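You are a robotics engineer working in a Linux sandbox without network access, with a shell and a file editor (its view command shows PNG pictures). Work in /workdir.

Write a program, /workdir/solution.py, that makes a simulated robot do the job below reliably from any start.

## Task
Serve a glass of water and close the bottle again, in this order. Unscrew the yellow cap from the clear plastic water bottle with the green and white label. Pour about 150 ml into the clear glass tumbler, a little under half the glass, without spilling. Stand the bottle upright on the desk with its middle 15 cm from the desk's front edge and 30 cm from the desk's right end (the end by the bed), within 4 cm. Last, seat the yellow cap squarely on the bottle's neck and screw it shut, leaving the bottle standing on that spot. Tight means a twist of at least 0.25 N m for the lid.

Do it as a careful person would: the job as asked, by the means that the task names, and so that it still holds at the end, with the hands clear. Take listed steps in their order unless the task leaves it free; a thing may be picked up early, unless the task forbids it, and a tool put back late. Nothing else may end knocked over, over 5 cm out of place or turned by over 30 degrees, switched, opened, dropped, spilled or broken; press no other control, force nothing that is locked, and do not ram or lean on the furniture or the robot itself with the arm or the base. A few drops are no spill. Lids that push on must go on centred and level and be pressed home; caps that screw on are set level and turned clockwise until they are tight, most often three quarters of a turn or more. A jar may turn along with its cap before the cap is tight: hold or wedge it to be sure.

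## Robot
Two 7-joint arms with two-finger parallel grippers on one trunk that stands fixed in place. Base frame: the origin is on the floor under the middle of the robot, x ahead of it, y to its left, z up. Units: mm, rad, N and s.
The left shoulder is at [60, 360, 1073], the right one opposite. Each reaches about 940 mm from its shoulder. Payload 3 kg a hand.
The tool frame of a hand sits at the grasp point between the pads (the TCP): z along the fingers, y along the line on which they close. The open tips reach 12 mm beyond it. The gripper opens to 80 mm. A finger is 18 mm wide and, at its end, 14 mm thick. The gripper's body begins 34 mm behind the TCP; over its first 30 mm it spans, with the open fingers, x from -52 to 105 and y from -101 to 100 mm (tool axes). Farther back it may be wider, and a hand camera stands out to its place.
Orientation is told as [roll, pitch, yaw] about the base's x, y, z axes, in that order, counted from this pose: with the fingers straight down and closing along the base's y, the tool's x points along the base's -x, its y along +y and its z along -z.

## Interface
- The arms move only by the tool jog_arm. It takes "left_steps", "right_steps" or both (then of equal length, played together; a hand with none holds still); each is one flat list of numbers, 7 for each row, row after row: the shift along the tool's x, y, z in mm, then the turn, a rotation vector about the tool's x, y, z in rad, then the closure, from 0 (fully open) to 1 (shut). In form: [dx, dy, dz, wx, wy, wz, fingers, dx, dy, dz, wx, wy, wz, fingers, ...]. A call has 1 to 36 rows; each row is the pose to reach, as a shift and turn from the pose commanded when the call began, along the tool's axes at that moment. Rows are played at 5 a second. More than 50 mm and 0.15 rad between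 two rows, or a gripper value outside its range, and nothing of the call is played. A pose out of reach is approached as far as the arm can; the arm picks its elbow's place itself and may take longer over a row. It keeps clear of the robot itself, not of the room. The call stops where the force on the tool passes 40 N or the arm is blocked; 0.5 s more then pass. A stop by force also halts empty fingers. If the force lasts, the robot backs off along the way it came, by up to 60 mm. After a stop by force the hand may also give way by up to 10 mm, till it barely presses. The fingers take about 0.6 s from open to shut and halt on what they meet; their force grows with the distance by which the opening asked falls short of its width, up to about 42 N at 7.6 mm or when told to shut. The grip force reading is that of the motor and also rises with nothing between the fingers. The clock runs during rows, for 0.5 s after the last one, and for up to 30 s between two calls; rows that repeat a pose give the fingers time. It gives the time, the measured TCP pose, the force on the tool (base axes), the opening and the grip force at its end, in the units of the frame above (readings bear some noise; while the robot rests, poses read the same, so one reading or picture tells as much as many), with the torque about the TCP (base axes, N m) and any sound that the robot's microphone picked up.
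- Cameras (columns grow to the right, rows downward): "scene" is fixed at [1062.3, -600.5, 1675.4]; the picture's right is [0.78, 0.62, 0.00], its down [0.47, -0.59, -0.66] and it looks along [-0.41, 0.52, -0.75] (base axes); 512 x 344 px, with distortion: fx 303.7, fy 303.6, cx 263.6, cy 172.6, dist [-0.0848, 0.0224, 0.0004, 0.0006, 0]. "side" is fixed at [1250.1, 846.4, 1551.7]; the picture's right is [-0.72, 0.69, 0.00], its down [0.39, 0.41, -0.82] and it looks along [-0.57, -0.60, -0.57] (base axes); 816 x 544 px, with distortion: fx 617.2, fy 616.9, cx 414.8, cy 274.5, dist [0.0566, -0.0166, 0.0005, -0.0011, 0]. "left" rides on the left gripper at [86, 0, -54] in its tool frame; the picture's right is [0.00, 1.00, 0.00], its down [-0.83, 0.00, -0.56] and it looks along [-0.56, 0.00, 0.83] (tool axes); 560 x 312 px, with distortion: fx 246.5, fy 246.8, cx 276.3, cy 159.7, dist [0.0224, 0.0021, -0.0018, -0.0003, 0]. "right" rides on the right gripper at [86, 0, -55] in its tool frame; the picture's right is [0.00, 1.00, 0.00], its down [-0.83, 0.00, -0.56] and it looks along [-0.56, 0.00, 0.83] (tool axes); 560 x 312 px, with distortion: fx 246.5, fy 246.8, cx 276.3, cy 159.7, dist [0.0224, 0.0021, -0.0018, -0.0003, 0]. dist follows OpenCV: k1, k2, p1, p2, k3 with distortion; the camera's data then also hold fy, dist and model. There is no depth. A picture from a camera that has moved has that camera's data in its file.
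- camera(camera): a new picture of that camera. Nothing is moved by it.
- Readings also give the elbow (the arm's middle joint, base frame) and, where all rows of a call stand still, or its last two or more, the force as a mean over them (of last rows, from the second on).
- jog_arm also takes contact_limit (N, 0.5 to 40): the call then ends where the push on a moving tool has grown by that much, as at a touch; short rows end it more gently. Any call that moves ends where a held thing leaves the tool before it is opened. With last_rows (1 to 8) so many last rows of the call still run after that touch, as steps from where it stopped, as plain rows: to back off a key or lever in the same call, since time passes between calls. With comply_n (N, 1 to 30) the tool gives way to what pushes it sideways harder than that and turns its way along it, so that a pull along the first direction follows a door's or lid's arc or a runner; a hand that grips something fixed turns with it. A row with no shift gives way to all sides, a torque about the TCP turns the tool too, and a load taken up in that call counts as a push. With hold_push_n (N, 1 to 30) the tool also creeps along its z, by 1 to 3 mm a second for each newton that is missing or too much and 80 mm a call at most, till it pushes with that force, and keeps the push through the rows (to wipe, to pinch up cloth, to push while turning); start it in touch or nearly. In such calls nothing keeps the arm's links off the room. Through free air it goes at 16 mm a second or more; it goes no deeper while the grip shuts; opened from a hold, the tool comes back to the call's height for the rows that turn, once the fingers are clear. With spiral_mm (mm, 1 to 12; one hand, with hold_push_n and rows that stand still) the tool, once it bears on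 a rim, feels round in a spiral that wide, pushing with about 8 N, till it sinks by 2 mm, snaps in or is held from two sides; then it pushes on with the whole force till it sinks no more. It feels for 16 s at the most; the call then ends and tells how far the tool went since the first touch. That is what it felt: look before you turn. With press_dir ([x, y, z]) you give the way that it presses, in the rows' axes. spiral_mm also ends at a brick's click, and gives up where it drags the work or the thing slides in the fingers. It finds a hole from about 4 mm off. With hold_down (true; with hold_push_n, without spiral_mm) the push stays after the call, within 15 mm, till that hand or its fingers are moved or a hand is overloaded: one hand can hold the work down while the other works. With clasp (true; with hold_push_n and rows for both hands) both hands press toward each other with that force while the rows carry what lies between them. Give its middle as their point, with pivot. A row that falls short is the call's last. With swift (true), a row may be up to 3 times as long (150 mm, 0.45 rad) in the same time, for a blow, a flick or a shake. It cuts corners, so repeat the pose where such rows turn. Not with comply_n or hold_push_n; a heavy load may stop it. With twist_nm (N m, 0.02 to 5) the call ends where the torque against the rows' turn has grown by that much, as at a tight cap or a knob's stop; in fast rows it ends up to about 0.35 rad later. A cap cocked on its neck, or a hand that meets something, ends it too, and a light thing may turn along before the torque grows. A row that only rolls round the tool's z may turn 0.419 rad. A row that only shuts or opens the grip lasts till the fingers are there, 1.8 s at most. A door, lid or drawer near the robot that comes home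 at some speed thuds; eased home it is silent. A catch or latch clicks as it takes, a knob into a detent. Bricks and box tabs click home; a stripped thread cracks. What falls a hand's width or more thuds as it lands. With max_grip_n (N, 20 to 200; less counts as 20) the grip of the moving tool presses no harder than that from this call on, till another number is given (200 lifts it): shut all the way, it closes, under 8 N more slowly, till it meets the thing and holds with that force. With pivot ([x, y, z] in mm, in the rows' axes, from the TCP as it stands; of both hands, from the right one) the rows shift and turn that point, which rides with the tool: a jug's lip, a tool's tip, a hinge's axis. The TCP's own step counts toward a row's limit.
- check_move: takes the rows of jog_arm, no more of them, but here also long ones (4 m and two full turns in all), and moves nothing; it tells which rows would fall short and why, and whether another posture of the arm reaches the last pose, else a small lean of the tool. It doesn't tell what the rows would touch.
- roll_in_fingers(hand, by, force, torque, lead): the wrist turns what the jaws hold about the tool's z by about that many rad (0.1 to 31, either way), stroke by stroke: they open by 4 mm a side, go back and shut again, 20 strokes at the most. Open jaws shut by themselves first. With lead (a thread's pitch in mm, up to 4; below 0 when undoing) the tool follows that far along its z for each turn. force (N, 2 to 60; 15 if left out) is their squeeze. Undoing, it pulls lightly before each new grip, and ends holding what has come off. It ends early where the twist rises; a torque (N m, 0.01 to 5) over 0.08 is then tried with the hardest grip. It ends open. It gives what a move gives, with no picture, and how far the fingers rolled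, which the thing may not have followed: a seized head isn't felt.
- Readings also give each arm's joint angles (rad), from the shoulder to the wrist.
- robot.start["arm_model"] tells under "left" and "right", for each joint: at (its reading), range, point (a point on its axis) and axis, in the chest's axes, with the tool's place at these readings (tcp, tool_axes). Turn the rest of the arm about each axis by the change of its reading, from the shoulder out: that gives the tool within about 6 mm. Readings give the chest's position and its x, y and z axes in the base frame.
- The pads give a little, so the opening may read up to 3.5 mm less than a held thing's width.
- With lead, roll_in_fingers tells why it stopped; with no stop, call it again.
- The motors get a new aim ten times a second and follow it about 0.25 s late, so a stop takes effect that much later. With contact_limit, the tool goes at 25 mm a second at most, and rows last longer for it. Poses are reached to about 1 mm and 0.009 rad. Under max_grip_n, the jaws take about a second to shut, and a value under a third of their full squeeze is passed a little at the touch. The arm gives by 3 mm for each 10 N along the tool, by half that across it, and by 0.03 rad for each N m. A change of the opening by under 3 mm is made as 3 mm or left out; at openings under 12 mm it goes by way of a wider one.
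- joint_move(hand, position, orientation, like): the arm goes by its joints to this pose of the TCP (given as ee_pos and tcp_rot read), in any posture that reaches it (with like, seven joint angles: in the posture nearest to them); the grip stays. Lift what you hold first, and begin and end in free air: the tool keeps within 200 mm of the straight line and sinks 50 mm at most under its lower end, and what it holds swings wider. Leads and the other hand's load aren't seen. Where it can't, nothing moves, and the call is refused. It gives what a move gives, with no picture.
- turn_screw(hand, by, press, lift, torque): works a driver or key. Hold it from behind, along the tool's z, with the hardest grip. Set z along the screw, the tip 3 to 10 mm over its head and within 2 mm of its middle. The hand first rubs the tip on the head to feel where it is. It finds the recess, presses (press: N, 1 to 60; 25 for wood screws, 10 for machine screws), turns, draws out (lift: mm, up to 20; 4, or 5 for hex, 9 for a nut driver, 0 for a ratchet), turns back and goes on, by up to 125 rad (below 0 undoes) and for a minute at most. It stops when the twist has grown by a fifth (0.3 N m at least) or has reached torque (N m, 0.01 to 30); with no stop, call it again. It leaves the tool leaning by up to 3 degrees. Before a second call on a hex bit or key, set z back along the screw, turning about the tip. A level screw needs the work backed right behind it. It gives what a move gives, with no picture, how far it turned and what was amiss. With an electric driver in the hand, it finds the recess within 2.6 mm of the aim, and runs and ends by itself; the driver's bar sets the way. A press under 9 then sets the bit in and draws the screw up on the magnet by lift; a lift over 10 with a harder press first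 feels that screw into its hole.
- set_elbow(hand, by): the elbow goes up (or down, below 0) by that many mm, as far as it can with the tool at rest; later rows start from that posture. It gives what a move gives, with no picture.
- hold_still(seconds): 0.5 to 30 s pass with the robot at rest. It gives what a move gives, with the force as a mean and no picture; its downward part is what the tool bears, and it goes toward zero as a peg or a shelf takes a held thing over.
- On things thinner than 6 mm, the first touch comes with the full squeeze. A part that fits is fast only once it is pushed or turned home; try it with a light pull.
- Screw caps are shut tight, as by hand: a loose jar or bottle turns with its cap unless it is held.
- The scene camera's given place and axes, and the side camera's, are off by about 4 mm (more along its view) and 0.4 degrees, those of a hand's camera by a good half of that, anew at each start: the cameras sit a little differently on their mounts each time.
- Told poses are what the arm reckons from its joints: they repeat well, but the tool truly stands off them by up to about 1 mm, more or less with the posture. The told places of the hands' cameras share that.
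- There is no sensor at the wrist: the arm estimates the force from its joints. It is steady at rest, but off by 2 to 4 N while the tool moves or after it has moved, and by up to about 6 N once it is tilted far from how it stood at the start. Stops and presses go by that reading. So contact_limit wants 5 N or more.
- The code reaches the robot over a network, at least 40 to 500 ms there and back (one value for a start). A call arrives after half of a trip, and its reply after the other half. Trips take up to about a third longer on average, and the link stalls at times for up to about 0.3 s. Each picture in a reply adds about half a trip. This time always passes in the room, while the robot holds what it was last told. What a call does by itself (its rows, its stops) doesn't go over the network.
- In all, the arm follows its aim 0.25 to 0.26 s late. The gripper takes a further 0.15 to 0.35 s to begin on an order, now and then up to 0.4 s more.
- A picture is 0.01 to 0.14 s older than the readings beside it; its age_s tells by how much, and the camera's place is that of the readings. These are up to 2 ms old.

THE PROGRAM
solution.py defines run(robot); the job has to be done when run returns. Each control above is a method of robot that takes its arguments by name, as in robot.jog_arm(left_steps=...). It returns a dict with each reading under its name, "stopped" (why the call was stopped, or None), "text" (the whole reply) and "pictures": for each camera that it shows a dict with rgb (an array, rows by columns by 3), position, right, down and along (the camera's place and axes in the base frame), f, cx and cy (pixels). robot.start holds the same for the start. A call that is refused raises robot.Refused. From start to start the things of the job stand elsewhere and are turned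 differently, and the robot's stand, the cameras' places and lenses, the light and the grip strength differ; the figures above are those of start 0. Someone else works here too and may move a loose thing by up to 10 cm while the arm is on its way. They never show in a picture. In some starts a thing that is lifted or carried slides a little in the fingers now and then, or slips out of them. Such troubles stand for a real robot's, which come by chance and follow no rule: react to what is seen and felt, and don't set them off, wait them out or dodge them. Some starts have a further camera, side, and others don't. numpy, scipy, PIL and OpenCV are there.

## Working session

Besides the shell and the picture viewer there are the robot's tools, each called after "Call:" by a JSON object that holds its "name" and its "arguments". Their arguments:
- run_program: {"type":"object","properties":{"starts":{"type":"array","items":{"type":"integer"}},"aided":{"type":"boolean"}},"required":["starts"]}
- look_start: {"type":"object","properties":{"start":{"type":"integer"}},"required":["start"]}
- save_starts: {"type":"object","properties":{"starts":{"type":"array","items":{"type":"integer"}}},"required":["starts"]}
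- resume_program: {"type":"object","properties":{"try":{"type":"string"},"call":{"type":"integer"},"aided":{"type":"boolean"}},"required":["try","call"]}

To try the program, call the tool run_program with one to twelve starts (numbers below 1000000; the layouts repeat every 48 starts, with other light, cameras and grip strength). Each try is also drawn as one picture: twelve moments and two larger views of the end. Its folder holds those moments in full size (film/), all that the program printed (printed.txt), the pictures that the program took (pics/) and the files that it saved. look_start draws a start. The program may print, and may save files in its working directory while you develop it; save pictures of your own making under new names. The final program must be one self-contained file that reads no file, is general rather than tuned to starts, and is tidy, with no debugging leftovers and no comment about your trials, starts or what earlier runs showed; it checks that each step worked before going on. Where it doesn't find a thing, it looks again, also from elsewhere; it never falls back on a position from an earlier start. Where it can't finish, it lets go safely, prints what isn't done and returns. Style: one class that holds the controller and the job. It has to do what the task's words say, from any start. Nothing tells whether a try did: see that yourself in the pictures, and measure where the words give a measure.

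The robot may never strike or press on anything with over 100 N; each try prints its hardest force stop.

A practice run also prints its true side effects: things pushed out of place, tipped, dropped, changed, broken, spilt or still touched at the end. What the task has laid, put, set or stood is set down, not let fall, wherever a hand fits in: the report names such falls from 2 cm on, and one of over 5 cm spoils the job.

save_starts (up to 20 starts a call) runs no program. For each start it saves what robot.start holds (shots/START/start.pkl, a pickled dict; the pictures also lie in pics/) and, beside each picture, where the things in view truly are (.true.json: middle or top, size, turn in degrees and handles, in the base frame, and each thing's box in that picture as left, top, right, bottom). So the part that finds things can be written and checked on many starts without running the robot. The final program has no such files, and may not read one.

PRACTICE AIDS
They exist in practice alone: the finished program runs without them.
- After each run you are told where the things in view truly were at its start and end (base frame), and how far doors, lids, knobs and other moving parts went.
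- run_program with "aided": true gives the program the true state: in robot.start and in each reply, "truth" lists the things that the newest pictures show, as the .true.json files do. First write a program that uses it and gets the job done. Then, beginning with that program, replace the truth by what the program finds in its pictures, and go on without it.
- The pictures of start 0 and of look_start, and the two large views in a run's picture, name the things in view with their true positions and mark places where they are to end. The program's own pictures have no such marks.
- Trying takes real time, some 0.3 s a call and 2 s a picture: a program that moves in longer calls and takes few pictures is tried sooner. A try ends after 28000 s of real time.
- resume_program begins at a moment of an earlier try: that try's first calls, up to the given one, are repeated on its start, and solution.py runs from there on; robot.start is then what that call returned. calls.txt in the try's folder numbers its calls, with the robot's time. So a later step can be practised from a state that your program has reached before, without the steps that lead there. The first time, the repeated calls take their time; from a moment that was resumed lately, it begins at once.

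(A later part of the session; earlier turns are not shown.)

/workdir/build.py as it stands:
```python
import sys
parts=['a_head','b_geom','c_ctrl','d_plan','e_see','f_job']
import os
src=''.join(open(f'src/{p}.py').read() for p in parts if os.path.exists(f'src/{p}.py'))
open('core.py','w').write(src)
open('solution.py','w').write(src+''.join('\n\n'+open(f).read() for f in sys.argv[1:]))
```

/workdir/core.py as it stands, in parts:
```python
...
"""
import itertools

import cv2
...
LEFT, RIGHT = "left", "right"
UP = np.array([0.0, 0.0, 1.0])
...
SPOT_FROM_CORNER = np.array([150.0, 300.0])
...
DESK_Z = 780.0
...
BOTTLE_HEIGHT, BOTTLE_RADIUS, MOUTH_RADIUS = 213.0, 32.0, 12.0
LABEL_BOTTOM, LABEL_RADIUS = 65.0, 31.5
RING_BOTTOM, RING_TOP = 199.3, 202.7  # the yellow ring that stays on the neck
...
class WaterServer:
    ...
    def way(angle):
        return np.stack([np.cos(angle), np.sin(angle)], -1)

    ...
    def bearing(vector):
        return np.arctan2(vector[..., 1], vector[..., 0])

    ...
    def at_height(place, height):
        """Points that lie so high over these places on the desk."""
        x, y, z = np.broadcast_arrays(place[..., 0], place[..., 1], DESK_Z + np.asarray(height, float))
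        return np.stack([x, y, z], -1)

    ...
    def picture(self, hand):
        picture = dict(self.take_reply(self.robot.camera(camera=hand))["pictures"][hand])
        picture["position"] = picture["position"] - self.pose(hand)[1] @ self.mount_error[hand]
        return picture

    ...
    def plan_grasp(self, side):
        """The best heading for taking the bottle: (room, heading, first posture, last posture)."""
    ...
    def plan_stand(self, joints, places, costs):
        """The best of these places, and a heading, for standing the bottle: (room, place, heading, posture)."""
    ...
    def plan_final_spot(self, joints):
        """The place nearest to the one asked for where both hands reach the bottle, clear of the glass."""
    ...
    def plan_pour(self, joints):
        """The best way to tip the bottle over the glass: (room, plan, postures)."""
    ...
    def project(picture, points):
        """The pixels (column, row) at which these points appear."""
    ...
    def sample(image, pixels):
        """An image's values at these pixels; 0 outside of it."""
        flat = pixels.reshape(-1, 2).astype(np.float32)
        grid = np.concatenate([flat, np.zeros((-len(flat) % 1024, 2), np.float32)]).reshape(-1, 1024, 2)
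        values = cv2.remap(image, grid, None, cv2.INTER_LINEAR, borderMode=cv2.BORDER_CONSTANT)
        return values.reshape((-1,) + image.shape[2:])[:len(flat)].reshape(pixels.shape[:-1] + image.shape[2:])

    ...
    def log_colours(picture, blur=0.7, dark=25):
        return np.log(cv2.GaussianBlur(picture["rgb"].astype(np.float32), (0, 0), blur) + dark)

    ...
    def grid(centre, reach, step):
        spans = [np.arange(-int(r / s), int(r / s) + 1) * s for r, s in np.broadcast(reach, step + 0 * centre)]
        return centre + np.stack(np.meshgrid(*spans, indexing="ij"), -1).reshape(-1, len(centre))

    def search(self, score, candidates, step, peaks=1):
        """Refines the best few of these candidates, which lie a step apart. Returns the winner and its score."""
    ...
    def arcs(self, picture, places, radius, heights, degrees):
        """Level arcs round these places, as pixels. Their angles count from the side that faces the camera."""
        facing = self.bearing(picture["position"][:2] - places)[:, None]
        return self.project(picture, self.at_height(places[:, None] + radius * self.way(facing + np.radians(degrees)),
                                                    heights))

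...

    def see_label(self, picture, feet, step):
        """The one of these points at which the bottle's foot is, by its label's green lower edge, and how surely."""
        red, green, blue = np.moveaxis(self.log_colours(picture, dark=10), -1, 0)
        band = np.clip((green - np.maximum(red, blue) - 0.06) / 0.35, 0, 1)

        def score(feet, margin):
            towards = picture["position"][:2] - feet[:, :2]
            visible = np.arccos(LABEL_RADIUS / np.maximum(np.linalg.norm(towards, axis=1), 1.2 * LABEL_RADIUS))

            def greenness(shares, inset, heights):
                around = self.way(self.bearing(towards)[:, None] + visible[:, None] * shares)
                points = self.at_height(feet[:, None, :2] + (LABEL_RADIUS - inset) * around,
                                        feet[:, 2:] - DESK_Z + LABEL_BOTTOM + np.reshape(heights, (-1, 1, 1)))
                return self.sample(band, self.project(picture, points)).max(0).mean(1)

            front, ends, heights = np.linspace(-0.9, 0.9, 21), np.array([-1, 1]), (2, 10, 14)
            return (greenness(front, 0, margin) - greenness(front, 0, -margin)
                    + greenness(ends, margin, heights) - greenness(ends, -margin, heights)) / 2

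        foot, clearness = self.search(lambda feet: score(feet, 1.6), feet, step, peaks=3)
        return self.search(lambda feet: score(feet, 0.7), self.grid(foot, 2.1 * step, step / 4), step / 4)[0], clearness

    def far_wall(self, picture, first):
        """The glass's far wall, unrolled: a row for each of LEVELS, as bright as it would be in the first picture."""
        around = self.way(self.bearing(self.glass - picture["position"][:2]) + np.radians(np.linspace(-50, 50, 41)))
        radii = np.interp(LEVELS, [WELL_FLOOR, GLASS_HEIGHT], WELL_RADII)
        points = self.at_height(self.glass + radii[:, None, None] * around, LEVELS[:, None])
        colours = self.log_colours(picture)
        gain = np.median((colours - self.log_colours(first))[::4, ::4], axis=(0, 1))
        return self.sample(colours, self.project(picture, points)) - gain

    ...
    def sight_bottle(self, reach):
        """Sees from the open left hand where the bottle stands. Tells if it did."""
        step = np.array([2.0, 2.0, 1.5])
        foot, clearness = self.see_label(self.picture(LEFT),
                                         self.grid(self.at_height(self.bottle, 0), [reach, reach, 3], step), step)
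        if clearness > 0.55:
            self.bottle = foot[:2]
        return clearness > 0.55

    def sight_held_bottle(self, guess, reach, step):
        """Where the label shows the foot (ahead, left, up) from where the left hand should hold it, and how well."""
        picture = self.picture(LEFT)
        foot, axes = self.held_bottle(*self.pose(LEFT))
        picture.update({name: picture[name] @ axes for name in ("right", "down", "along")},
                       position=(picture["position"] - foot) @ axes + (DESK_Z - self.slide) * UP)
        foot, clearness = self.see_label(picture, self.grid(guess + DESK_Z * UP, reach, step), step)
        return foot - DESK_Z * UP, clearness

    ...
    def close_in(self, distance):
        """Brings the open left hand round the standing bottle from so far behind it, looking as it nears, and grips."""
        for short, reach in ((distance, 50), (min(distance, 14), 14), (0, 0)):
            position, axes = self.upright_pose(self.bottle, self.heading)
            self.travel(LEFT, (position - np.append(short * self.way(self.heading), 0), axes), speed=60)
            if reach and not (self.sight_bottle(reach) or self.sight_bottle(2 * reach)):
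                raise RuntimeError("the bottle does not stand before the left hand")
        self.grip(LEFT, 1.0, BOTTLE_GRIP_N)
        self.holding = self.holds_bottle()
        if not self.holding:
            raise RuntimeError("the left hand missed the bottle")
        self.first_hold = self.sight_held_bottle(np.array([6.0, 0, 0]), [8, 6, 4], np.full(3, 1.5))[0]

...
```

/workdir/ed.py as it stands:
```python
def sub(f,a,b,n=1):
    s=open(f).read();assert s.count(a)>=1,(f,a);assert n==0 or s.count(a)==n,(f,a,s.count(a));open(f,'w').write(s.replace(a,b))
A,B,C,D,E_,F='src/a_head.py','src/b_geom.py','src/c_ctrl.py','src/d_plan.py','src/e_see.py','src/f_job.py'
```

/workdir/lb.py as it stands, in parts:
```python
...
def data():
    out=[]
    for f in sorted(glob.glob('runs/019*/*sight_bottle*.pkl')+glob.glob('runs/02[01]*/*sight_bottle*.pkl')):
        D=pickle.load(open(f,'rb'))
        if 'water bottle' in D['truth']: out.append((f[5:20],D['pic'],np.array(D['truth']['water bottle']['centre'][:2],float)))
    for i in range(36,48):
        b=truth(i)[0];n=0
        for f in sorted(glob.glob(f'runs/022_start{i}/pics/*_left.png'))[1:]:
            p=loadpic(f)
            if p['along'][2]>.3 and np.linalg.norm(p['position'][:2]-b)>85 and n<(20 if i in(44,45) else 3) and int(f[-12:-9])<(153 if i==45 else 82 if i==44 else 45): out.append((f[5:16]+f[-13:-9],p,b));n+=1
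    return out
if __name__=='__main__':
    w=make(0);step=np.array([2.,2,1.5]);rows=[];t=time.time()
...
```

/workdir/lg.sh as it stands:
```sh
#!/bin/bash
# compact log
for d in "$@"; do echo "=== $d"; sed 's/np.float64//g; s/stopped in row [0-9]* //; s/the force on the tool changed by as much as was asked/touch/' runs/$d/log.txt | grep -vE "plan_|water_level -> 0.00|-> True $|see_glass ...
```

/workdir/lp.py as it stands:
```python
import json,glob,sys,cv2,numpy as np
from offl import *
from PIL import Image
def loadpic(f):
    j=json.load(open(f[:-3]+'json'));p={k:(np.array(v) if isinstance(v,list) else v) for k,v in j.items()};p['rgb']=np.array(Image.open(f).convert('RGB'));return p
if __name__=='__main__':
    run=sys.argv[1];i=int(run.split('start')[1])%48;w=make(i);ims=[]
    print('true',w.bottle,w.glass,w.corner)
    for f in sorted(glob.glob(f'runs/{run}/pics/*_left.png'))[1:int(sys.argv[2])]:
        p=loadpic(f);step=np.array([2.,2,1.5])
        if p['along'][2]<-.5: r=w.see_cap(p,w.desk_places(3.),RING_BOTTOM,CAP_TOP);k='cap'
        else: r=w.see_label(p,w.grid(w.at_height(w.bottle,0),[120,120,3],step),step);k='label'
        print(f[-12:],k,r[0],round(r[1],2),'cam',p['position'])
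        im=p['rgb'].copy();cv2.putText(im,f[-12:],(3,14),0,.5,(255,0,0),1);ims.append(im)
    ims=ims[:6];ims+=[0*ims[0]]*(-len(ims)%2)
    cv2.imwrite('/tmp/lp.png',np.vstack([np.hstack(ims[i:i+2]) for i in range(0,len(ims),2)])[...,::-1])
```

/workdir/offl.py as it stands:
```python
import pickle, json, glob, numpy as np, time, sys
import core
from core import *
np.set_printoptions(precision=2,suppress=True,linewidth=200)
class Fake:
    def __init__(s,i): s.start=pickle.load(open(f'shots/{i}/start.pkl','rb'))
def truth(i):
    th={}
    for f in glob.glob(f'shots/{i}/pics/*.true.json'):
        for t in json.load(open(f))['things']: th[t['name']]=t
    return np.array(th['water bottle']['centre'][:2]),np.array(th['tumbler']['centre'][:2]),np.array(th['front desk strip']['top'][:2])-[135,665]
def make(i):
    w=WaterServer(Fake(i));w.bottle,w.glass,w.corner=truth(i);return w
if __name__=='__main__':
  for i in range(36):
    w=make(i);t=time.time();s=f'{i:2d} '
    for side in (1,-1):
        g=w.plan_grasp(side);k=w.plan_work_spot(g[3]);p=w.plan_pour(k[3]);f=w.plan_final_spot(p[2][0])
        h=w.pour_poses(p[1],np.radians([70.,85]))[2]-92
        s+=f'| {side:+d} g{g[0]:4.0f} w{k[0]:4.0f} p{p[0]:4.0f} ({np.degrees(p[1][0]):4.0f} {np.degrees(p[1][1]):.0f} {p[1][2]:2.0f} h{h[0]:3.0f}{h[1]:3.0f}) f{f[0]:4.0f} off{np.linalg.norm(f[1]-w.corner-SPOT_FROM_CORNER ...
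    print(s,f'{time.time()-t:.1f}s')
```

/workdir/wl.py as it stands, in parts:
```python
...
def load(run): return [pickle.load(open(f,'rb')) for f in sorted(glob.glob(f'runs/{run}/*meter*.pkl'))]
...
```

```bash
cd /workdir && for r in 020_start25 021_start34 021_start51 020_start22; do ./lg.sh $r | grep -E "===|sight_bottle|sight_held|>>" | head -7; done
```

```text
=== 020_start25
#7 sight_bottle -> True true [781.0, 252.0, 886.0] 0 own [781.7 254.7]
#8 sight_bottle -> True true [781.0, 252.0, 886.0] 0 own [804.5 221.2]
#9 sight_bottle -> False true [791.0, 243.0, 888.0] 7 own [804.5 221.2]
#10 sight_bottle -> True true [791.0, 243.0, 888.0] 7 own [793.  244.3]
#11 sight_held_bottle -> ([-3.8  2.1  3.5], 0.50) open 56.9 true [-9.  -0.7  1.2] 3
#13 sight_held_bottle -> ([-3.8  3.8  3.7], 0.81) open 56.7 true [-8.2 -0.8  1. ] 3
=== 021_start34
#7 sight_bottle -> True true [771.0, 469.0, 886.0] 0 own [774.8 468.2]
#8 sight_bottle -> True true [771.0, 469.0, 886.0] 0 own [771.8 469.9]
#9 sight_bottle -> True true [771.0, 469.0, 886.0] 0 own [770.9 470.1]
#10 sight_held_bottle -> ([ 5.   0.6 -1.7], 0.80) open 57.2 true [ 1.  -0.1  0.5] 1
>> t 48.5 (left hand): touch L [767.2, 472.0, 932.3] 50.4 R [669.1, -116.5, 1019.4] 80.0
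>> t 49.7 (left hand): touch L [767.8, 472.1, 932.4] 50.4 R [669.2, -116.5, 1019.3] 80.0
=== 021_start51
#7 sight_bottle -> True true [664.0, 468.0, 886.0] 0 own [664.8 465. ]
#8 sight_bottle -> True true [664.0, 468.0, 886.0] 0 own [664.8 465.7]
#9 sight_bottle -> True true [664.0, 468.0, 886.0] 0 own [676.9 455. ]
#10 sight_held_bottle -> ([-1.9  0.7  6. ], 0.62) open 56.9 true [-8.3  1.8  0.3] 5
#12 sight_held_bottle -> ([-1.9 -0.6  5.7], 0.60) open 56.5 true [-9.1  1.3  0.8] 5
>> t 55.7 (left hand): touch L [673.3, 88.5, 913.2] 56.5 R [785.8, -61.4, 1019.3] 80.0
=== 020_start22
#7 sight_bottle -> True true [703.0, 417.0, 886.0] 0 own [698.6 421.5]
#8 sight_bottle -> True true [703.0, 417.0, 886.0] 0 own [698.9 421.6]
#9 sight_bottle -> True true [703.0, 417.0, 886.0] 0 own [698.6 421.6]
#10 sight_held_bottle -> ([ 5.9  2.  -2. ], 0.94) open 55.9 true [ 6.2 -0.7 -0.1] 1
#12 sight_held_bottle -> ([ 5.8  2.3 -6.9], 0.95) open 55.9 true [ 6.8  0.3 -4.7] 1
>> t 59.5 (left hand): touch L [623.5, 155.7, 916.7] 55.9 R [678.7, -0.2, 1019.4] 80.2
```

```bash
cd /workdir && cat > lv.py <<'EOF'
import glob,pickle,sys
from lp import *
w=make(0);ims=[]
for k in sys.argv[1:]:
    r,n=k.split('/');D=pickle.load(open(glob.glob(f'runs/{r}/{n}_*pkl')[0],'rb'));p=D['pic'];im=cv2.resize(p['rgb'][:230,130:430],None,fx=1.4,fy=1.4,interpolation=cv2.INTER_CUBIC)
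    b=np.array(D['truth']['water bottle']['centre'][:2],float)
    for h in (65,128):
        for q in w.arcs(p,b[None],31.5,h,np.linspace(-80,80,9))[0]: cv2.circle(im,tuple(np.round((q-[130,0])*1.4).astype(int)),1,(255,0,0),-1)
    cv2.putText(im,k,(3,314),0,.5,(255,0,0),1);ims.append(im)
ims+=[0*ims[0]]*(-len(ims)%3)
cv2.imwrite('/tmp/lp.png',np.vstack([np.hstack(ims[i:i+3]) for i in range(0,len(ims),3)])[...,::-1])
EOF
python3 lv.py 020_start25/007 020_start25/008 020_start25/010 021_start51/007 021_start51/008 021_start51/009 019_start11/008 019_start5/008 021_start34/009
```

```text
(no output)
```

View /tmp/lp.png

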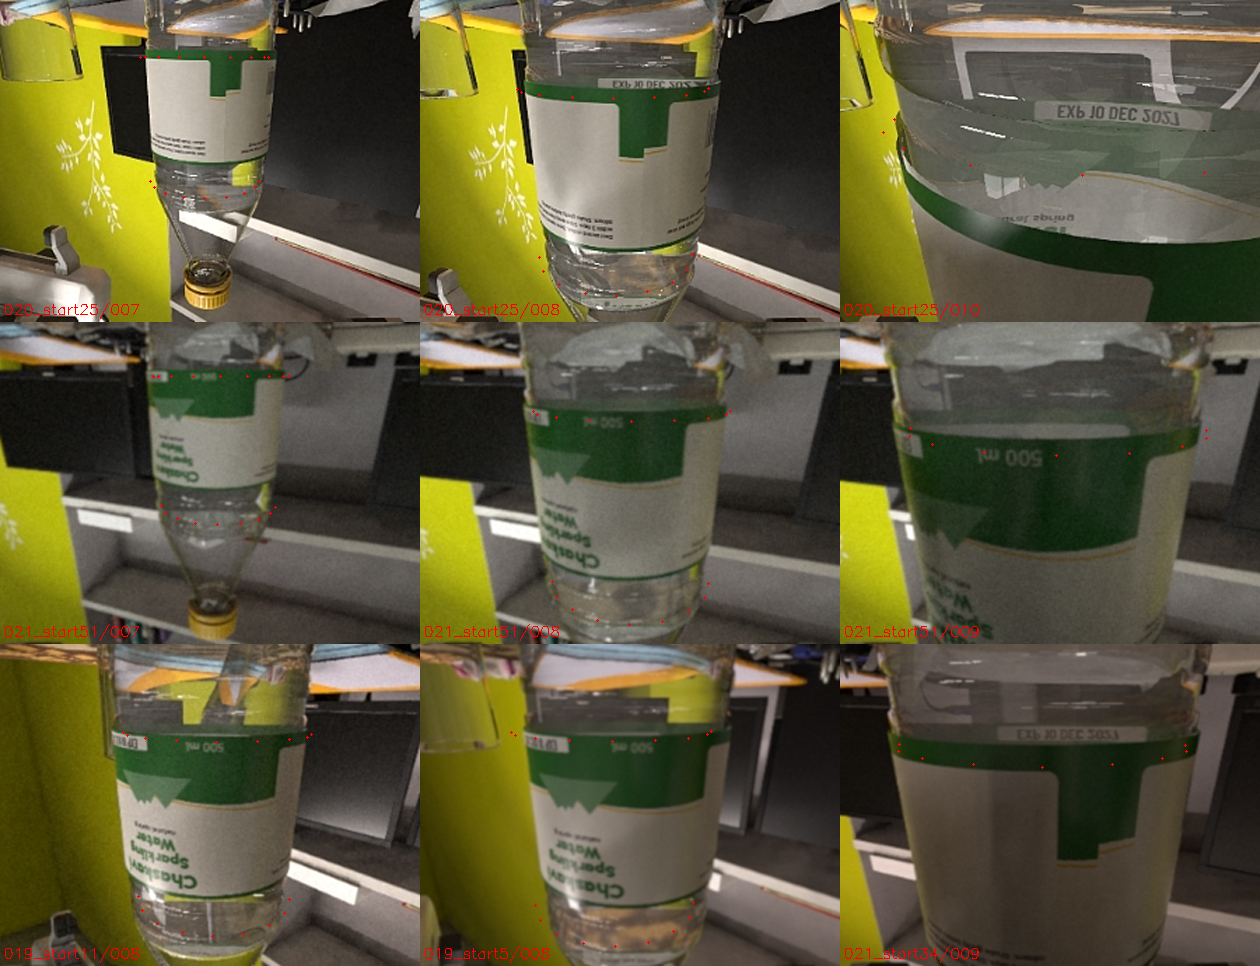

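```bash
cd /workdir && cat > lt.py <<'EOF'
from lb import *
w=make(0);D=data();pickle.dump(D,open('/tmp/lbdata.pkl','wb'))
hs=np.arange(50,130,.25);res=[]
for name,p,b in D:
    d=np.linalg.norm(p['position'][:2]-b)
    if not 100<d<200: continue
    L=w.log_colours(p,0.5,10);r,g,bl=np.moveaxis(L,-1,0);band=(g-np.maximum(r,bl)).astype(np.float32)
    c=w.arcs(p,np.tile(b,(len(hs),1)),31.5,hs[:,None],np.linspace(-50,50,21))
    G=np.median(w.sample(band,c),1);R=np.median(w.sample(np.ascontiguousarray(r),c),1)
    lo=hs[np.argmax(G>.5*G[:100].max())];m=hs>103;k=np.argmax(G*m);top=hs[k]
    res.append((d,lo,top,top-lo,G[k],G[k-12],G[k+12],R[k-12]-R[k],R[k+12]-R[k],G[:100].max()))
res=np.array(res);print(len(res));print(np.percentile(res,[2,10,50,90,98],axis=0))
for m in (res[:,0]<150,res[:,0]>150): print(np.median(res[m],0),res[m].std(0))
EOF
python3 lt.py
```

```text
153
[[110.73  60.5  109.25  45.76   0.01  -0.11  -0.11   0.09  -0.07   0.43]
 [120.83  61.   109.75  47.25   0.06  -0.07  -0.09   0.44   0.12   0.48]
 [128.44  63.25 111.75  48.5    0.18  -0.03  -0.02   0.74   0.34   0.56]
 [187.47  65.75 114.45  49.75   0.25   0.01   0.03   0.97   0.67   0.62]
 [190.44  67.74 116.    51.25   0.3    0.03   0.04   1.06   0.78   0.63]]
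[125.14  63.5  111.75  48.25   0.17  -0.03  -0.02   0.74   0.37   0.54] [6.04 1.73 6.48 6.43 0.08 0.03 0.04 0.27 0.24 0.06]
[185.18  63.   111.25  48.5    0.18  -0.03  -0.01   0.74   0.28   0.56] [8.91 1.97 1.78 0.91 0.05 0.03 0.04 0.14 0.16 0.04]
```

```bash
cd /workdir && cat > lb2.py <<'EOF'
from lb import *
import os
LB,LT=63.3,111.7
def see(self,picture,feet,step,W):
    colours = self.log_colours(picture, dark=10)
    red, green, blue = cv2.split(colours)
    band = np.clip((green - np.maximum(red, blue) - 0.06) / 0.35, 0, 1)
    line = np.clip((green - np.maximum(red, blue)) / 0.15, 0, 1)
    def score(feet, margin, parts=False):
        towards = picture["position"][:2] - feet[:, :2]
        visible = np.arccos(LABEL_RADIUS / np.maximum(np.linalg.norm(towards, axis=1), 1.2 * LABEL_RADIUS))
        def shown(image, shares, inset, heights):
            around = self.way(self.bearing(towards)[:, None] + visible[:, None] * shares)
            points = self.at_height(feet[:, None, :2] + (LABEL_RADIUS - inset) * around, feet[:, 2:] - DESK_Z + heights)
            return self.sample(image, self.project(picture, points))
        front, ends = np.linspace(-0.9, 0.9, 15), np.repeat([-1, 1], 6)
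        heights = np.tile(np.linspace(LB + 2, LT - 4, 6), 2)
        lower = (shown(band, front, 0, LB + margin) - shown(band, front, 0, LB - margin)).mean(1)
        upper = (shown(line, front, 0, LT) - np.maximum(shown(line, front, 0, LT - 3), shown(line, front, 0, LT + 3))).mean(1)
        sides = np.tanh(np.linalg.norm(shown(colours, ends, margin, heights) - shown(colours, ends, -margin, heights), axis=-1) / 0.5).mean(1)
        if parts: return lower[0],upper[0],sides[0]
        return W[0]*lower+W[1]*upper+W[2]*sides
    foot, clearness = self.search(lambda feet: score(feet, 1.6), feet, step, peaks=3)
    return self.search(lambda feet: score(feet, 0.7), self.grid(foot, 2.1 * step, step / 4), step / 4)[0], clearness, score(foot[None],1.6,True)
if __name__=='__main__':
    w=make(0);step=np.array([2.,2,1.5]);rows=[];t=time.time();W=eval(sys.argv[1])
    for name,p,b in pickle.load(open('/tmp/lbdata.pkl','rb')):
        d=np.linalg.norm(p['position'][:2]-b);u=(b-p['position'][:2])/d
        if name in('022_start38/042','022_start43/043','020_start25/009','020_start25/010'): continue
        reach=120 if d>150 else 50
        f,c,parts=see(w,p,w.grid(w.at_height(b+[1,1.],0),[reach,reach,6],step),step,W);r=[(f[:2]-b)@u,np.cross(np.append(u,0),np.append(f[:2]-b,0))[2],f[2]-780,c,*parts]
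        rows.append([d]+r)
        if abs(r[0])>7 or c<.6: print(name,round(d),np.round(r,2))
    rows=np.array(rows);print(len(rows),time.time()-t)
    for lo,hi in((0,100),(100,150),(150,400)):
        m=rows[(rows[:,0]>lo)&(rows[:,0]<=hi)];print(lo,len(m),'mean',m[:,1:].mean(0),'sd',m[:,1:].std(0),'\n   min',m[:,1:].min(0),'max',m[:,1:].max(0))
EOF
timeout 570 python3 lb2.py "(.4,.3,.3)"
```

```text
019_start11/009 86 [-1.37 -2.86  0.02  0.57  0.5   0.39  0.86]
019_start5/007_ 190 [-3.76  4.92  0.    0.52  0.51  0.2   0.85]
019_start5/008_ 121 [-3.48  4.7  -0.05  0.54  0.53  0.16  0.94]
019_start5/009_ 81 [12.82  6.99  3.12  0.53  0.74  0.06  0.72]
019_start5/013_ 112 [-1.97  1.31  0.64  0.57  0.44  0.33  0.99]
019_start5/014_ 86 [-1.94  1.42  0.21  0.55  0.4   0.31  0.99]
019_start5/048_ 86 [-2.18 -0.27  0.04  0.53  0.46  0.18  0.98]
020_start17/009 82 [1.02 0.23 1.75 0.55 0.66 0.22 0.74]
020_start22/007 188 [-8.5   2.13 -1.48  0.9   0.96  0.76  0.97]
020_start22/008 131 [-7.7   2.34 -1.71  0.83  0.9   0.63  0.93]
020_start22/013 130 [-8.35  0.91 -1.75  0.83  0.94  0.66  0.85]
020_start22/050 142 [-8.17 -0.62 -1.84  0.89  0.95  0.76  0.95]
020_start22/054 132 [-7.71 -1.48 -1.65  0.89  0.94  0.71  0.99]
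020_start22/055 93 [-7.18 -1.13 -1.5   0.85  0.89  0.66  0.99]
021_start34/009 85 [-1.52  0.83 -1.21  0.57  0.7   0.09  0.88]
021_start34/013 87 [-3.06  0.28 -1.63  0.54  0.66  0.1   0.83]
022_start46/029 219 [-7.2   2.44 -3.02  0.85  0.93  0.62  0.96]
251 106.45735454559326
0 93 mean [-0.82 -0.36  0.11  0.74  0.75  0.51  0.94] sd [2.76 1.49 1.85 0.08 0.11 0.14 0.06] 
   min [-7.18 -3.78 -3.34  0.53  0.4   0.06  0.72] max [12.82  6.99  4.49  0.86  0.97  0.75  1.  ]
100 98 mean [-1.66 -0.51 -0.04  0.77  0.79  0.59  0.94] sd [2.36 1.54 1.78 0.08 0.14 0.13 0.06] 
   min [-8.35 -6.52 -3.26  0.54  0.44  0.15  0.78] max [2.97 4.7  4.16 0.91 0.99 0.76 1.  ]
150 60 mean [-2.96  0.04 -0.91  0.8   0.82  0.63  0.93] sd [2.08 1.62 1.93 0.08 0.15 0.13 0.06] 
   min [-8.5  -2.81 -3.35  0.52  0.51  0.2   0.71] max [1.57 4.92 4.46 0.92 0.98 0.87 0.99]
```

```bash
cd /workdir && cat > lb3.py <<'EOF'
import lb2
from lb2 import *
lb2.LB,lb2.LT=63.2,112.0;lb2.LABEL_RADIUS=32.0
W=eval(sys.argv[1]);w=make(0);step=np.array([2.,2,1.5])
if sys.argv[2]=='stand':
    rows=[]
    for name,p,b in pickle.load(open('/tmp/lbdata.pkl','rb')):
        d=np.linalg.norm(p['position'][:2]-b);u=(b-p['position'][:2])/d
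        if name in('022_start38/042','022_start43/043','020_start25/009','020_start25/010'): continue
        G=w.grid(w.at_height(b+[1,1.],0),[50,50,6],step);near=np.abs(G[:,:2]-b).max(1)
        f,c,_=see(w,p,G[near<5],step,W);f2,c2,_=see(w,p,G,step,W);f3,c3,_=see(w,p,G[near>24],step,W)
        r=[(f[:2]-b)@u,c,(f2[:2]-b)@u,c2-c,c3];rows.append([d]+r)
        if max(abs(r[0]),abs(r[2]))>7 or c<.55: print(name,round(d),np.round(r,2))
    rows=np.array(rows)
    for lo,hi in((0,100),(100,150),(150,400)):
        m=rows[(rows[:,0]>lo)&(rows[:,0]<=hi)];print(lo,len(m),'mean',m[:,1:].mean(0),'sd',m[:,1:].std(0),'\n   min',m[:,1:].min(0),'max',m[:,1:].max(0))
else:
    rows=[]
    for run in sorted(glob.glob('runs/019*')+glob.glob('runs/02[01]*')):
        first=None
        for f in sorted(glob.glob(run+'/*sight_held*.pkl')):
            D=pickle.load(open(f,'rb'));p=dict(D['pic']);foot,axes=D['hold']
            p.update({n:p[n]@axes for n in("right","down","along")},position=(p["position"]-foot)@axes+(DESK_Z-D['slide'])*UP)
            T=axes.T@(np.array(D['truth']['water bottle']['centre'])-foot)-[0,0,106.5+D['slide']]
            isfirst=bool(glob.glob(f"{run}/{int(f.split('/')[-1][:3])-1:03d}_sight_bottle*"))
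            res=[]
            for k,fn in enumerate((lambda G,s:w.see_label(p,G,s),lambda G,s:see(w,p,G,s,W)[:2])):
                if isfirst: s=np.full(3,1.5);G=w.grid(np.array([6.,0,780]),[8,6,4+2*k],s)
                else: s=np.array([.01,1.5,1]);G=w.grid(first[k]+780*UP,[0,3,13],s)
                x,c=fn(G,s);res.append((x-780*UP,c))
            if isfirst: first=[r[0] for r in res];T0=T
            r=[isfirst,np.degrees(D['own']['tilt'])]
            for k in(0,1): r+=[res[k][0][0]-T[0],res[k][0][1]-T[1],res[k][0][2]-T[2]-(0 if isfirst else first[k][2]-T0[2]),res[k][1]]
            rows.append(r)
            if (not isfirst and max(abs(r[4]),abs(r[8]))>3) or r[9]<.4: print(f[5:20],np.round(r,2))
    rows=np.array(rows)
    for m in (rows[rows[:,0]==1],rows[(rows[:,0]==0)&(rows[:,1]==0)],rows[rows[:,1]>0]): print(len(m),'mean',m[:,2:].mean(0),'sd',m[:,2:].std(0),'\n   min',m[:,2:].min(0),'max',m[:,2:].max(0))
EOF
(OMP_NUM_THREADS=1 timeout 570 python3 lb3.py "(.35,.3,.35)" stand > /tmp/a.txt &  OMP_NUM_THREADS=1 timeout 570 python3 lb3.py "(.35,.3,.35)" held > /tmp/b.txt; wait); cat /tmp/a.txt /tmp/b.txt
```

```text
019_start5/007_ 190 [-1.99  0.54 -1.99  0.    0.49]
019_start5/009_ 81 [-1.33  0.49 13.97  0.04  0.44]
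020_start17/009 82 [1.57 0.54 2.05 0.02 0.42]
0 93 mean [-0.01  0.74  0.16 -0.    0.49] sd [2.34 0.08 2.75 0.02 0.04] 
   min [-6.05  0.49 -6.05 -0.13  0.41] max [ 4.25  0.86 13.97  0.04  0.59]
100 98 mean [-0.31  0.78 -0.31  0.    0.53] sd [2.28 0.07 2.28 0.01 0.04] 
   min [-6.84  0.56 -6.82  0.    0.43] max [4.22 0.91 4.22 0.11 0.62]
150 60 mean [-1.05  0.8  -1.05  0.    0.57] sd [1.99 0.08 1.99 0.   0.04] 
   min [-6.46  0.54 -6.46 -0.    0.46] max [3.54 0.92 3.54 0.   0.61]
019_start4/021_ [ 0.   60.    7.65 -0.7   1.01  0.57  6.85 -0.25  6.91  0.57]
019_start5/026_ [ 0.   60.    2.63  1.03  0.64  0.53  2.12  1.64  5.55  0.52]
019_start5/045_ [ 0.    0.    2.57  1.51 -0.59  0.7   2.1   0.93  4.22  0.43]
019_start6/060_ [ 0.    0.    6.16 -2.33 12.35  0.32  6.22 -2.    9.88  0.4 ]
020_start17/020 [ 0.   60.    7.11 -1.73 -0.43  0.67  5.93 -0.65  5.46  0.69]
020_start25/019 [ 0.    0.    3.58  1.86 -3.63  0.79  3.66  1.57 -3.02  0.51]
020_start26/024 [ 0.   60.    5.52 -1.    4.18  0.57  5.02 -0.39  4.35  0.66]
021_start29/022 [ 0.   60.    2.29 -1.82  6.21  0.56 10.39  3.12  0.74  0.46]
021_start33/018 [0.   0.   4.29 1.38 6.42 0.72 2.92 1.9  0.96 0.55]
021_start33/020 [ 0.   60.    4.27 -1.49  1.51  0.62  2.87 -0.38 10.66  0.57]
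021_start35/025 [ 0.   60.    2.26 -0.84 -1.7   0.58  3.41 -0.75  3.97  0.55]
021_start51/018 [ 0.    0.    5.94 -0.49 -5.91  0.85  6.41 -0.41 -5.48  0.62]
88 mean [ 5.02 -0.15 -0.34  0.87  5.1   0.08  1.22  0.62] sd [2.6  1.2  2.22 0.07 3.01 1.32 2.12 0.04] 
   min [-1.49 -2.55 -4.27  0.5  -1.87 -3.15 -2.7   0.48] max [10.86  4.27  5.67  0.98 14.89  5.31  6.95  0.7 ]
139 mean [4.96 0.03 0.15 0.85 4.9  0.35 0.08 0.59] sd [2.8  1.28 1.52 0.09 3.65 1.42 1.28 0.05] 
   min [-3.87 -2.46 -5.91  0.32 -2.84 -2.41 -5.48  0.4 ] max [10.81  5.32 12.35  0.98 15.4   4.12  9.88  0.72]
32 mean [ 4.84 -0.85  0.23  0.63  4.93  0.24  1.09  0.56] sd [2.79 1.42 1.56 0.07 3.84 1.37 2.75 0.06] 
   min [-1.59 -4.12 -1.7   0.53 -2.31 -3.09 -1.35  0.46] max [ 9.81  1.64  6.21  0.84 15.17  3.12 10.66  0.69]
```

```bash
cd /workdir && cp -r src src_bak_v1 && python3 - <<'EOF'
from ed import *
s=open(E_).read()
a=s.index("    def see_label(");b=s.index("    def far_wall(")
s=s[:a]+'''    def on_label(self, picture, image, feet, shares, inset, heights):
        """An image's values on the labels of bottles with these feet, at these shares of the way to their outlines."""
        towards = picture["position"][:2] - feet[:, :2]
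        visible = np.arccos(BOTTLE_RADIUS / np.maximum(np.linalg.norm(towards, axis=1), 1.2 * BOTTLE_RADIUS))
        around = self.way(self.bearing(towards)[:, None] + visible[:, None] * shares)
        points = self.at_height(feet[:, None, :2] + (BOTTLE_RADIUS - inset) * around, feet[:, 2:] - DESK_Z + heights)
        return self.sample(image, self.project(picture, points))

    def see_label(self, picture, feet, step, whole):
        """The one of these points at which the bottle's foot is, and how well its label shows there (0 to 1).

        It goes by the label's green lower edge and, where the whole label is in view, by its top line and its sides.
        """
        colours = self.log_colours(picture, dark=10)
        greenness = colours[..., 1] - np.maximum(colours[..., 0], colours[..., 2])
        band, line = np.clip((greenness - 0.06) / 0.35, 0, 1), np.clip(greenness / 0.15, 0, 1)
        front, ends = np.linspace(-0.9, 0.9, 21), np.array([-1, 1])

        def score(feet, margin):
            shown = functools.partial(self.on_label, picture, feet=feet, shares=front, inset=0)
            lower = (shown(band, heights=LABEL_BOTTOM + margin) - shown(band, heights=LABEL_BOTTOM - margin)).mean(1)
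            heights = LABEL_BOTTOM + np.array([2, 11, 20, 28, 36, 45] if whole else [2, 10, 14])[:, None, None]
            inner, outer = (shown(colours if whole else band, shares=ends, inset=inset, heights=heights)
                            for inset in (margin, -margin))
            if not whole:
                return (lower + (inner.max(0) - outer.max(0)).mean(1)) / 2
            under, on, over = (shown(line, heights=LABEL_TOP + offset) for offset in (-3, 0, 3))
            sides = np.tanh(np.linalg.norm(inner - outer, axis=-1) / 0.5).mean((0, 2))
            return 0.35 * lower + 0.3 * (on - np.maximum(under, over)).mean(1) + 0.35 * sides

        foot, clearness = self.search(lambda feet: score(feet, 1.6), feet, step, peaks=3)
        return self.search(lambda feet: score(feet, 0.7), self.grid(foot, 2.1 * step, step / 4), step / 4)[0], clearness

'''+s[b:]
open(E_,'w').write(s)
sub(A,"import itertools\n","import functools\nimport itertools\n")
sub(A,"LABEL_BOTTOM, LABEL_RADIUS = 65.0, 31.5","LABEL_BOTTOM, LABEL_TOP = 63.2, 112.0")
sub(F,'''        step = np.array([2.0, 2.0, 1.5])
        foot, clearness = self.see_label(self.picture(LEFT),
                                         self.grid(self.at_height(self.bottle, 0), [reach, reach, 3], step), step)
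        if clearness > 0.55:
            self.bottle = foot[:2]
        return clearness > 0.55
''','''        picture, step = self.picture(LEFT), np.array([2.0, 2.0, 1.5])
        near, far = (self.see_label(picture, self.grid(self.at_height(self.bottle, 0), [span, span, 6], step), step, True)
                     for span in (4, reach))
        foot, clearness = far if far[1] > near[1] + 0.08 else near
        if clearness > 0.45:
            self.bottle = foot[:2]
        return clearness > 0.45
''')
sub(F,"self.grid(guess + DESK_Z * UP, reach, step), step)","self.grid(guess + DESK_Z * UP, reach, step), step, False)")
sub(F,"[8, 6, 4], np.full(3, 1.5))","[8, 6, 6], np.full(3, 1.5))")
EOF
python3 build.py; cat > lb4.py <<'EOF'
from lb import *
w=make(0);step=np.array([2.,2,1.5]);rng=np.random.default_rng(0)
if sys.argv[1]=='stand':
    rows=[]
    for name,p,b in pickle.load(open('/tmp/lbdata.pkl','rb')):
        d=np.linalg.norm(p['position'][:2]-b);u=(b-p['position'][:2])/d
        w.picture=lambda h:p;r=[]
        for off in (3,10,30):
            w.bottle=b+off*w.way(rng.uniform(0,7));ok=w.sight_bottle(50);r.append(np.linalg.norm(w.bottle-b) if ok else np.nan)
        rows.append(r)
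        if not np.max(r)<8: print(name,round(d),np.round(r,1))
    print(np.nanmean(rows,0))
else:
    rows=[]
    for run in sorted(glob.glob('runs/019*')+glob.glob('runs/02[01]*')):
        first=None
        for f in sorted(glob.glob(run+'/*sight_held*.pkl')):
            D=pickle.load(open(f,'rb'));p=dict(D['pic']);foot,axes=D['hold']
            p.update({n:p[n]@axes for n in("right","down","along")},position=(p["position"]-foot)@axes+(DESK_Z-D['slide'])*UP)
            T=axes.T@(np.array(D['truth']['water bottle']['centre'])-foot)-[0,0,106.5+D['slide']]
            isfirst=bool(glob.glob(f"{run}/{int(f.split('/')[-1][:3])-1:03d}_sight_bottle*"))
            if isfirst: s=np.full(3,1.5);G=w.grid(np.array([6.,0,780]),[8,6,6],s)
            else: s=np.array([.01,1.5,1]);G=w.grid(first+780*UP,[0,3,13],s)
            x,c=w.see_label(p,G,s,False);x=x-780*UP
            if isfirst: first=x;T0=T
            r=[isfirst,np.degrees(D['own']['tilt']),x[0]-T[0],x[1]-T[1],x[2]-T[2]-(0 if isfirst else first[2]-T0[2]),c];rows.append(r)
            if (not isfirst and abs(r[4])>3) or r[5]<.5: print(f[5:20],np.round(r,2))
    rows=np.array(rows)
    for m in (rows[rows[:,0]==1],rows[(rows[:,0]==0)&(rows[:,1]==0)],rows[rows[:,1]>0]): print(len(m),'mean',m[:,2:].mean(0),'sd',m[:,2:].std(0),'\n   min',m[:,2:].min(0),'max',m[:,2:].max(0))
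EOF
(OMP_NUM_THREADS=1 timeout 570 python3 lb4.py stand > /tmp/a.txt 2>&1 &  OMP_NUM_THREADS=1 timeout 570 python3 lb4.py held > /tmp/b.txt 2>&1; wait); cat /tmp/a.txt /tmp/b.txt
```

```text
019_start5/009_ 81 [ 4.7  4.8 23.3]
022_start38/042 214 [nan nan nan]
022_start43/043 212 [nan nan nan]
[2.47 2.51 2.56]
019_start5/045_ [ 0.    0.    3.57 -1.37  4.03  0.58]
019_start6/060_ [ 0.    0.    7.29 -2.35 12.11  0.31]
020_start26/024 [ 0.   60.    6.81 -1.04  4.26  0.57]
021_start29/022 [ 0.   60.    3.29 -1.79  6.41  0.56]
021_start33/012 [0.   0.   3.97 0.7  5.67 0.72]
021_start33/018 [0.   0.   5.49 1.35 6.52 0.72]
021_start51/018 [ 0.    0.    6.89 -0.54 -6.11  0.84]
88 mean [ 6.17 -0.16  1.56  0.87] sd [2.62 1.18 2.29 0.07] 
   min [-0.44 -2.45 -2.41  0.61] max [12.23  4.27  7.81  0.98]
139 mean [6.14 0.02 0.21 0.85] sd [2.8  1.26 1.62 0.09] 
   min [-2.63 -2.58 -6.11  0.31] max [12.05  5.45 12.11  0.98]
32 mean [ 6.01 -0.85  0.21  0.63] sd [2.79 1.46 1.59 0.07] 
   min [-0.35 -4.14 -1.8   0.53] max [11.1   1.64  6.41  0.84]
```

```bash
cd /workdir && cat > la.py <<'EOF'
from offl import *
for i in range(48):
    w=make(i);s=f'{i:2d} c{w.corner} b{w.bottle-w.corner} g{w.glass-w.corner} dL{np.linalg.norm(w.glass-[60,360]):5.0f} '
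    for side in (1,-1):
        g=w.plan_grasp(side);p=w.plan_pour(g[3]);f=w.plan_final_spot(g[3])
        s+=f'|{side:+d} g{g[0]:4.0f} p{p[0]:5.0f} f{f[0]:4.0f}'
    print(s)
EOF
python3 la.py
```

```text
 0 c[ 570. -530.] b[166. 777.] g[253. 285.] dL  974 |+1 g  31 p   11 f  31|-1 g  19 p-1968 f  26
 1 c[ 620. -480.] b[213. 937.] g[ 30. 360.] dL  761 |+1 g  31 p   11 f  20|-1 g  16 p   11 f   8
 2 c[ 620. -480.] b[ 36. 754.] g[191. 500.] dL  824 |+1 g  24 p   11 f  31|-1 g  10 p    8 f   8
 3 c[ 620. -480.] b[ 44. 948.] g[245. 418.] dL  909 |+1 g  26 p   11 f  23|-1 g  10 p    8 f   8
 4 c[ 670. -480.] b[ 41. 745.] g[ 96. 485.] dL  790 |+1 g  31 p   11 f  17|-1 g  17 p   11 f  12
 5 c[ 620. -480.] b[ 67. 698.] g[100. 460.] dL  762 |+1 g  30 p   11 f  21|-1 g  14 p   11 f  20
 6 c[ 620. -480.] b[ 93. 717.] g[ 85. 487.] dL  735 |+1 g  31 p   11 f  21|-1 g  18 p   11 f  23
 7 c[ 570. -430.] b[160. 972.] g[ 95. 676.] dL  616 |+1 g  31 p   11 f  31|-1 g  19 p   11 f  29
 8 c[ 670. -530.] b[ 45. 633.] g[191. 522.] dL  881 |+1 g  31 p   11 f -66|-1 g  18 p   11 f-375
 9 c[ 620. -480.] b[ 52. 783.] g[132. 544.] dL  753 |+1 g  26 p   11 f  31|-1 g  17 p   11 f  23
10 c[ 620. -530.] b[213. 560.] g[107. 513.] dL  766 |+1 g  23 p   11 f  19|-1 g -11 p   10 f  15
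11 c[ 670. -480.] b[ 35. 635.] g[101. 500.] dL  788 |+1 g  31 p   11 f  18|-1 g  19 p   11 f  12
12 c[ 620. -480.] b[ 29. 751.] g[ 70. 452.] dL  740 |+1 g  23 p   11 f  19|-1 g  10 p    8 f   8
13 c[ 570. -530.] b[225. 694.] g[214. 417.] dL  865 |+1 g  31 p   11 f  20|-1 g  16 p   11 f  26
14 c[ 620. -530.] b[ 92. 656.] g[ 49. 541.] dL  702 |+1 g  31 p   11 f  19|-1 g  19 p   11 f  13
15 c[ 670. -430.] b[ 65. 701.] g[220. 677.] dL  838 |+1 g  31 p   11 f  31|-1 g  18 p    9 f  29
16 c[ 620. -430.] b[212. 781.] g[ 77. 508.] dL  697 |+1 g  31 p   11 f  21|-1 g  16 p   11 f  21
17 c[ 620. -530.] b[ 166. 1011.] g[249. 498.] dL  899 |+1 g  31 p   11 f  18|-1 g  17 p    8 f  14
18 c[ 620. -480.] b[203. 602.] g[148. 465.] dL  801 |+1 g  31 p   11 f  22|-1 g  16 p   11 f  24
19 c[ 620. -480.] b[ 26. 606.] g[159. 510.] dL  791 |+1 g  28 p   11 f  31|-1 g  12 p   11 f  23
20 c[ 620. -530.] b[240. 855.] g[162. 444.] dL  849 |+1 g  31 p   11 f  18|-1 g  16 p   11 f  14
21 c[ 670. -430.] b[ 62. 640.] g[188. 635.] dL  813 |+1 g  31 p   11 f  31|-1 g  19 p   11 f  30
22 c[ 570. -430.] b[133. 847.] g[184. 431.] dL  781 |+1 g  31 p   11 f  20|-1 g  15 p   11 f  30
23 c[ 620. -480.] b[176. 806.] g[ 77. 491.] dL  726 |+1 g  31 p   11 f  21|-1 g  16 p   11 f  22
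24 c[ 670. -480.] b[179. 665.] g[173. 398.] dL  899 |+1 g  31 p   11 f  18|-1 g  17 p    8 f  13
25 c[ 570. -480.] b[211. 732.] g[260. 459.] dL  859 |+1 g  31 p   11 f  31|-1 g  17 p   11 f  24
26 c[ 570. -480.] b[132. 801.] g[167. 446.] dL  783 |+1 g  30 p   10 f  20|-1 g  14 p   11 f  23
27 c[ 620. -480.] b[158. 746.] g[145. 589.] dL  748 |+1 g  31 p   11 f  31|-1 g  16 p   11 f  22
28 c[ 620. -530.] b[195. 928.] g[251. 416.] dL  939 |+1 g  31 p   11 f  18|-1 g  17 p-1359 f  14
29 c[ 620. -480.] b[ 79. 748.] g[158. 612.] dL  753 |+1 g  31 p   11 f  31|-1 g  15 p   11 f  22
30 c[ 620. -430.] b[161. 792.] g[ 67. 502.] dL  690 |+1 g  31 p   11 f  23|-1 g  17 p   11 f  31
31 c[ 620. -480.] b[111. 809.] g[ 51. 460.] dL  720 |+1 g  31 p   11 f  24|-1 g  19 p   11 f  22
32 c[ 570. -430.] b[158. 742.] g[145. 542.] dL  700 |+1 g  31 p   11 f  31|-1 g  18 p   11 f  31
33 c[ 670. -480.] b[154. 717.] g[244. 436.] dL  945 |+1 g  31 p   11 f  17|-1 g  17 p-1420 f  12
34 c[ 620. -530.] b[151. 999.] g[131. 416.] dL  838 |+1 g  31 p   11 f  14|-1 g  18 p   11 f  15
35 c[ 620. -480.] b[ 55. 772.] g[199. 458.] dL  850 |+1 g  26 p   11 f  24|-1 g  14 p    8 f  23
36 c[ 620. -480.] b[194. 526.] g[ 83. 598.] dL  687 |+1 g  20 p   11 f  31|-1 g  15 p   11 f  24
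37 c[ 620. -430.] b[207. 791.] g[ 77. 714.] dL  642 |+1 g  25 p   11 f  31|-1 g -20 p    8 f   8
38 c[ 620. -480.] b[220. 701.] g[ 74. 193.] dL  906 |+1 g  31 p -692 f  31|-1 g  16 p-1190 f  23
39 c[ 570. -430.] b[203. 812.] g[ 74. 661.] dL  598 |+1 g  31 p   11 f  31|-1 g  10 p   11 f  31
40 c[ 570. -430.] b[129. 802.] g[112. 665.] dL  634 |+1 g  30 p   11 f  31|-1 g  13 p   11 f  30
41 c[ 670. -480.] b[173. 840.] g[191. 504.] dL  869 |+1 g  31 p   11 f  17|-1 g  16 p   11 f  13
42 c[ 620. -430.] b[ 42. 728.] g[ 67. 521.] dL  682 |+1 g  24 p   11 f  27|-1 g  10 p    8 f   8
43 c[ 570. -430.] b[120. 817.] g[210. 485.] dL  782 |+1 g  28 p   10 f  30|-1 g  11 p   11 f  29
44 c[ 670. -480.] b[ 45. 883.] g[150. 801.] dL  761 |+1 g  31 p   11 f  17|-1 g  17 p   11 f  13
45 c[ 620. -480.] b[ 82. 641.] g[169. 512.] dL  799 |+1 g  31 p   10 f  31|-1 g  19 p   11 f  24
46 c[ 670. -480.] b[155. 544.] g[249. 299.] dL 1015 |+1 g  31 p-1134 f  18|-1 g  19 p-2802 f  13
47 c[ 620. -430.] b[155. 919.] g[ 61. 595.] dL  651 |+1 g  31 p   11 f  31|-1 g  16 p   11 f  31
```

```bash
cd /workdir && ./lg.sh 017_start8 | grep -E "corner|carry|see_ring|sight_bottle" | tail -8; grep plan_stand runs/017_start8/log.txt | tail -3; timeout 500 python3 mock.py "[8,38,46]" | cut -c1-300; cat > l8.py <<'EOF'
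from offl import *
w=make(8);g=w.plan_grasp(1);spot=w.corner+SPOT_FROM_CORNER;u=(w.shoulder[LEFT][:2]-spot);u/=np.linalg.norm(u);print(np.linalg.norm(w.shoulder[LEFT][:2]-spot))
for r in range(14,42,2):
    print(r,w.plan_stand(g[3],(spot+r*u)[None],np.zeros(1))[:3])
for i in range(48):
    w=make(i);print(i,round(np.linalg.norm(w.shoulder[LEFT][:2]-w.corner-SPOT_FROM_CORNER)),round(np.linalg.norm(w.shoulder[RIGHT][:2]-w.corner-SPOT_FROM_CORNER)),end=' | ') if w.corner[0]>650 else 0
EOF
python3 l8.py
```

```text
#9 sight_bottle -> True true [715.0, 103.0, 886.0] 0 own [714.9 103.7]
carry t=37.0 [721.8  22.6] -0.94
carry t=109.7 [756.3  -9.7] -1.37
carry t=162.8 [ 800.3 -204.7] -1.12
#48 sight_bottle -> True true [806.0, -208.0, 886.0] 0 own [ 803.  -207.2]
#49 sight_bottle -> True true [806.0, -208.0, 886.0] 0 own [ 804.2 -208.2]
#55 see_ring -> ([ 805.  -207.6], 0.62) true [805.0, -208.0, 887.0] 0 lid [804.0, -209.0, 1020.0]
#56 see_ring -> ([ 804.6 -207.9], 0.63) true [805.0, -208.0, 887.0] 0 lid [804.0, -208.0, 1013.0]
#10 plan_stand -> (31.49, [721.8  22.6], -0.94, [ 0.3  0.6  0.   1.8  2.4  0.9 -2.7]) 
#10 plan_stand -> (31.49, [721.8  22.6], -0.94, [ 0.3  0.6  0.   1.8  2.4  0.9 -2.7]) 
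  #46 plan_stand -> (6.00, [ 800.3 -204.7], -1.12, [ 0.9  1.5 -0.9  0.6  2.7  0.7 -1.9]) 
8 FAIL TypeError('seeing.<locals>.T.see_label() takes 4 positional arguments but 5 were given') @<genexpr>:1028<sight_bottle:1028<f:1539<take_bottle:1106 t=27 calls=17 cpu=1 vol=0 off=349 {'off': (-349, ''), 'vol': (-150, '')}
38 FAIL TypeError('seeing.<locals>.T.see_label() takes 4 positional arguments but 5 were given') @<genexpr>:1028<sight_bottle:1028<f:1539<take_bottle:1106 t=35 calls=17 cpu=1 vol=0 off=407 {'off': (-407, ''), 'vol': (-150, '')}
46 FAIL TypeError('seeing.<locals>.T.see_label() takes 4 positional arguments but 5 were given') @<genexpr>:1028<sight_bottle:1028<f:1539<take_bottle:1106 t=26 calls=17 cpu=1 vol=0 off=244 {'off': (-244, ''), 'vol': (-150, '')}
962.0717280951561
14 (np.float64(-758.9182008155638), array([ 808.94, -221.42]), np.float64(-1.3930877726472972))
16 (np.float64(-709.3752975702492), array([ 807.36, -220.19]), np.float64(-1.3930877726472972))
18 (np.float64(-659.8365296415408), array([ 805.78, -218.96]), np.float64(-1.3930877726472972))
20 (np.float64(-610.3019295886796), array([ 804.2 , -217.74]), np.float64(-1.3930877726472972))
22 (np.float64(-560.7715303070972), array([ 802.62, -216.51]), np.float64(-1.393087772647297))
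24 (np.float64(-474.84920649910896), array([ 801.04, -215.28]), np.float64(-1.1312883848481476))
26 (np.float64(-284.213377120874), array([ 799.46, -214.06]), np.float64(-1.044021922248431))
28 (np.float64(-65.15753014693361), array([ 797.88, -212.83]), np.float64(-1.044021922248431))
30 (np.float64(6.0), array([ 796.3 , -211.61]), np.float64(-1.044021922248431))
32 (np.float64(6.0), array([ 794.72, -210.38]), np.float64(-1.1312883848481476))
34 (np.float64(6.0), array([ 793.14, -209.15]), np.float64(-1.1312883848481476))
36 (np.float64(7.353029244470429), array([ 791.56, -207.93]), np.float64(-1.0440219222484308))
38 (np.float64(9.813331244829406), array([ 789.98, -206.7 ]), np.float64(-1.044021922248431))
40 (np.float64(11.852346171113963), array([ 788.4 , -205.47]), np.float64(-1.1312883848481476))
4 932 781 | 8 962 771 | 11 932 781 | 15 904 794 | 21 904 794 | 24 932 781 | 33 932 781 | 41 932 781 | 44 932 781 | 46 932 781 | 
```

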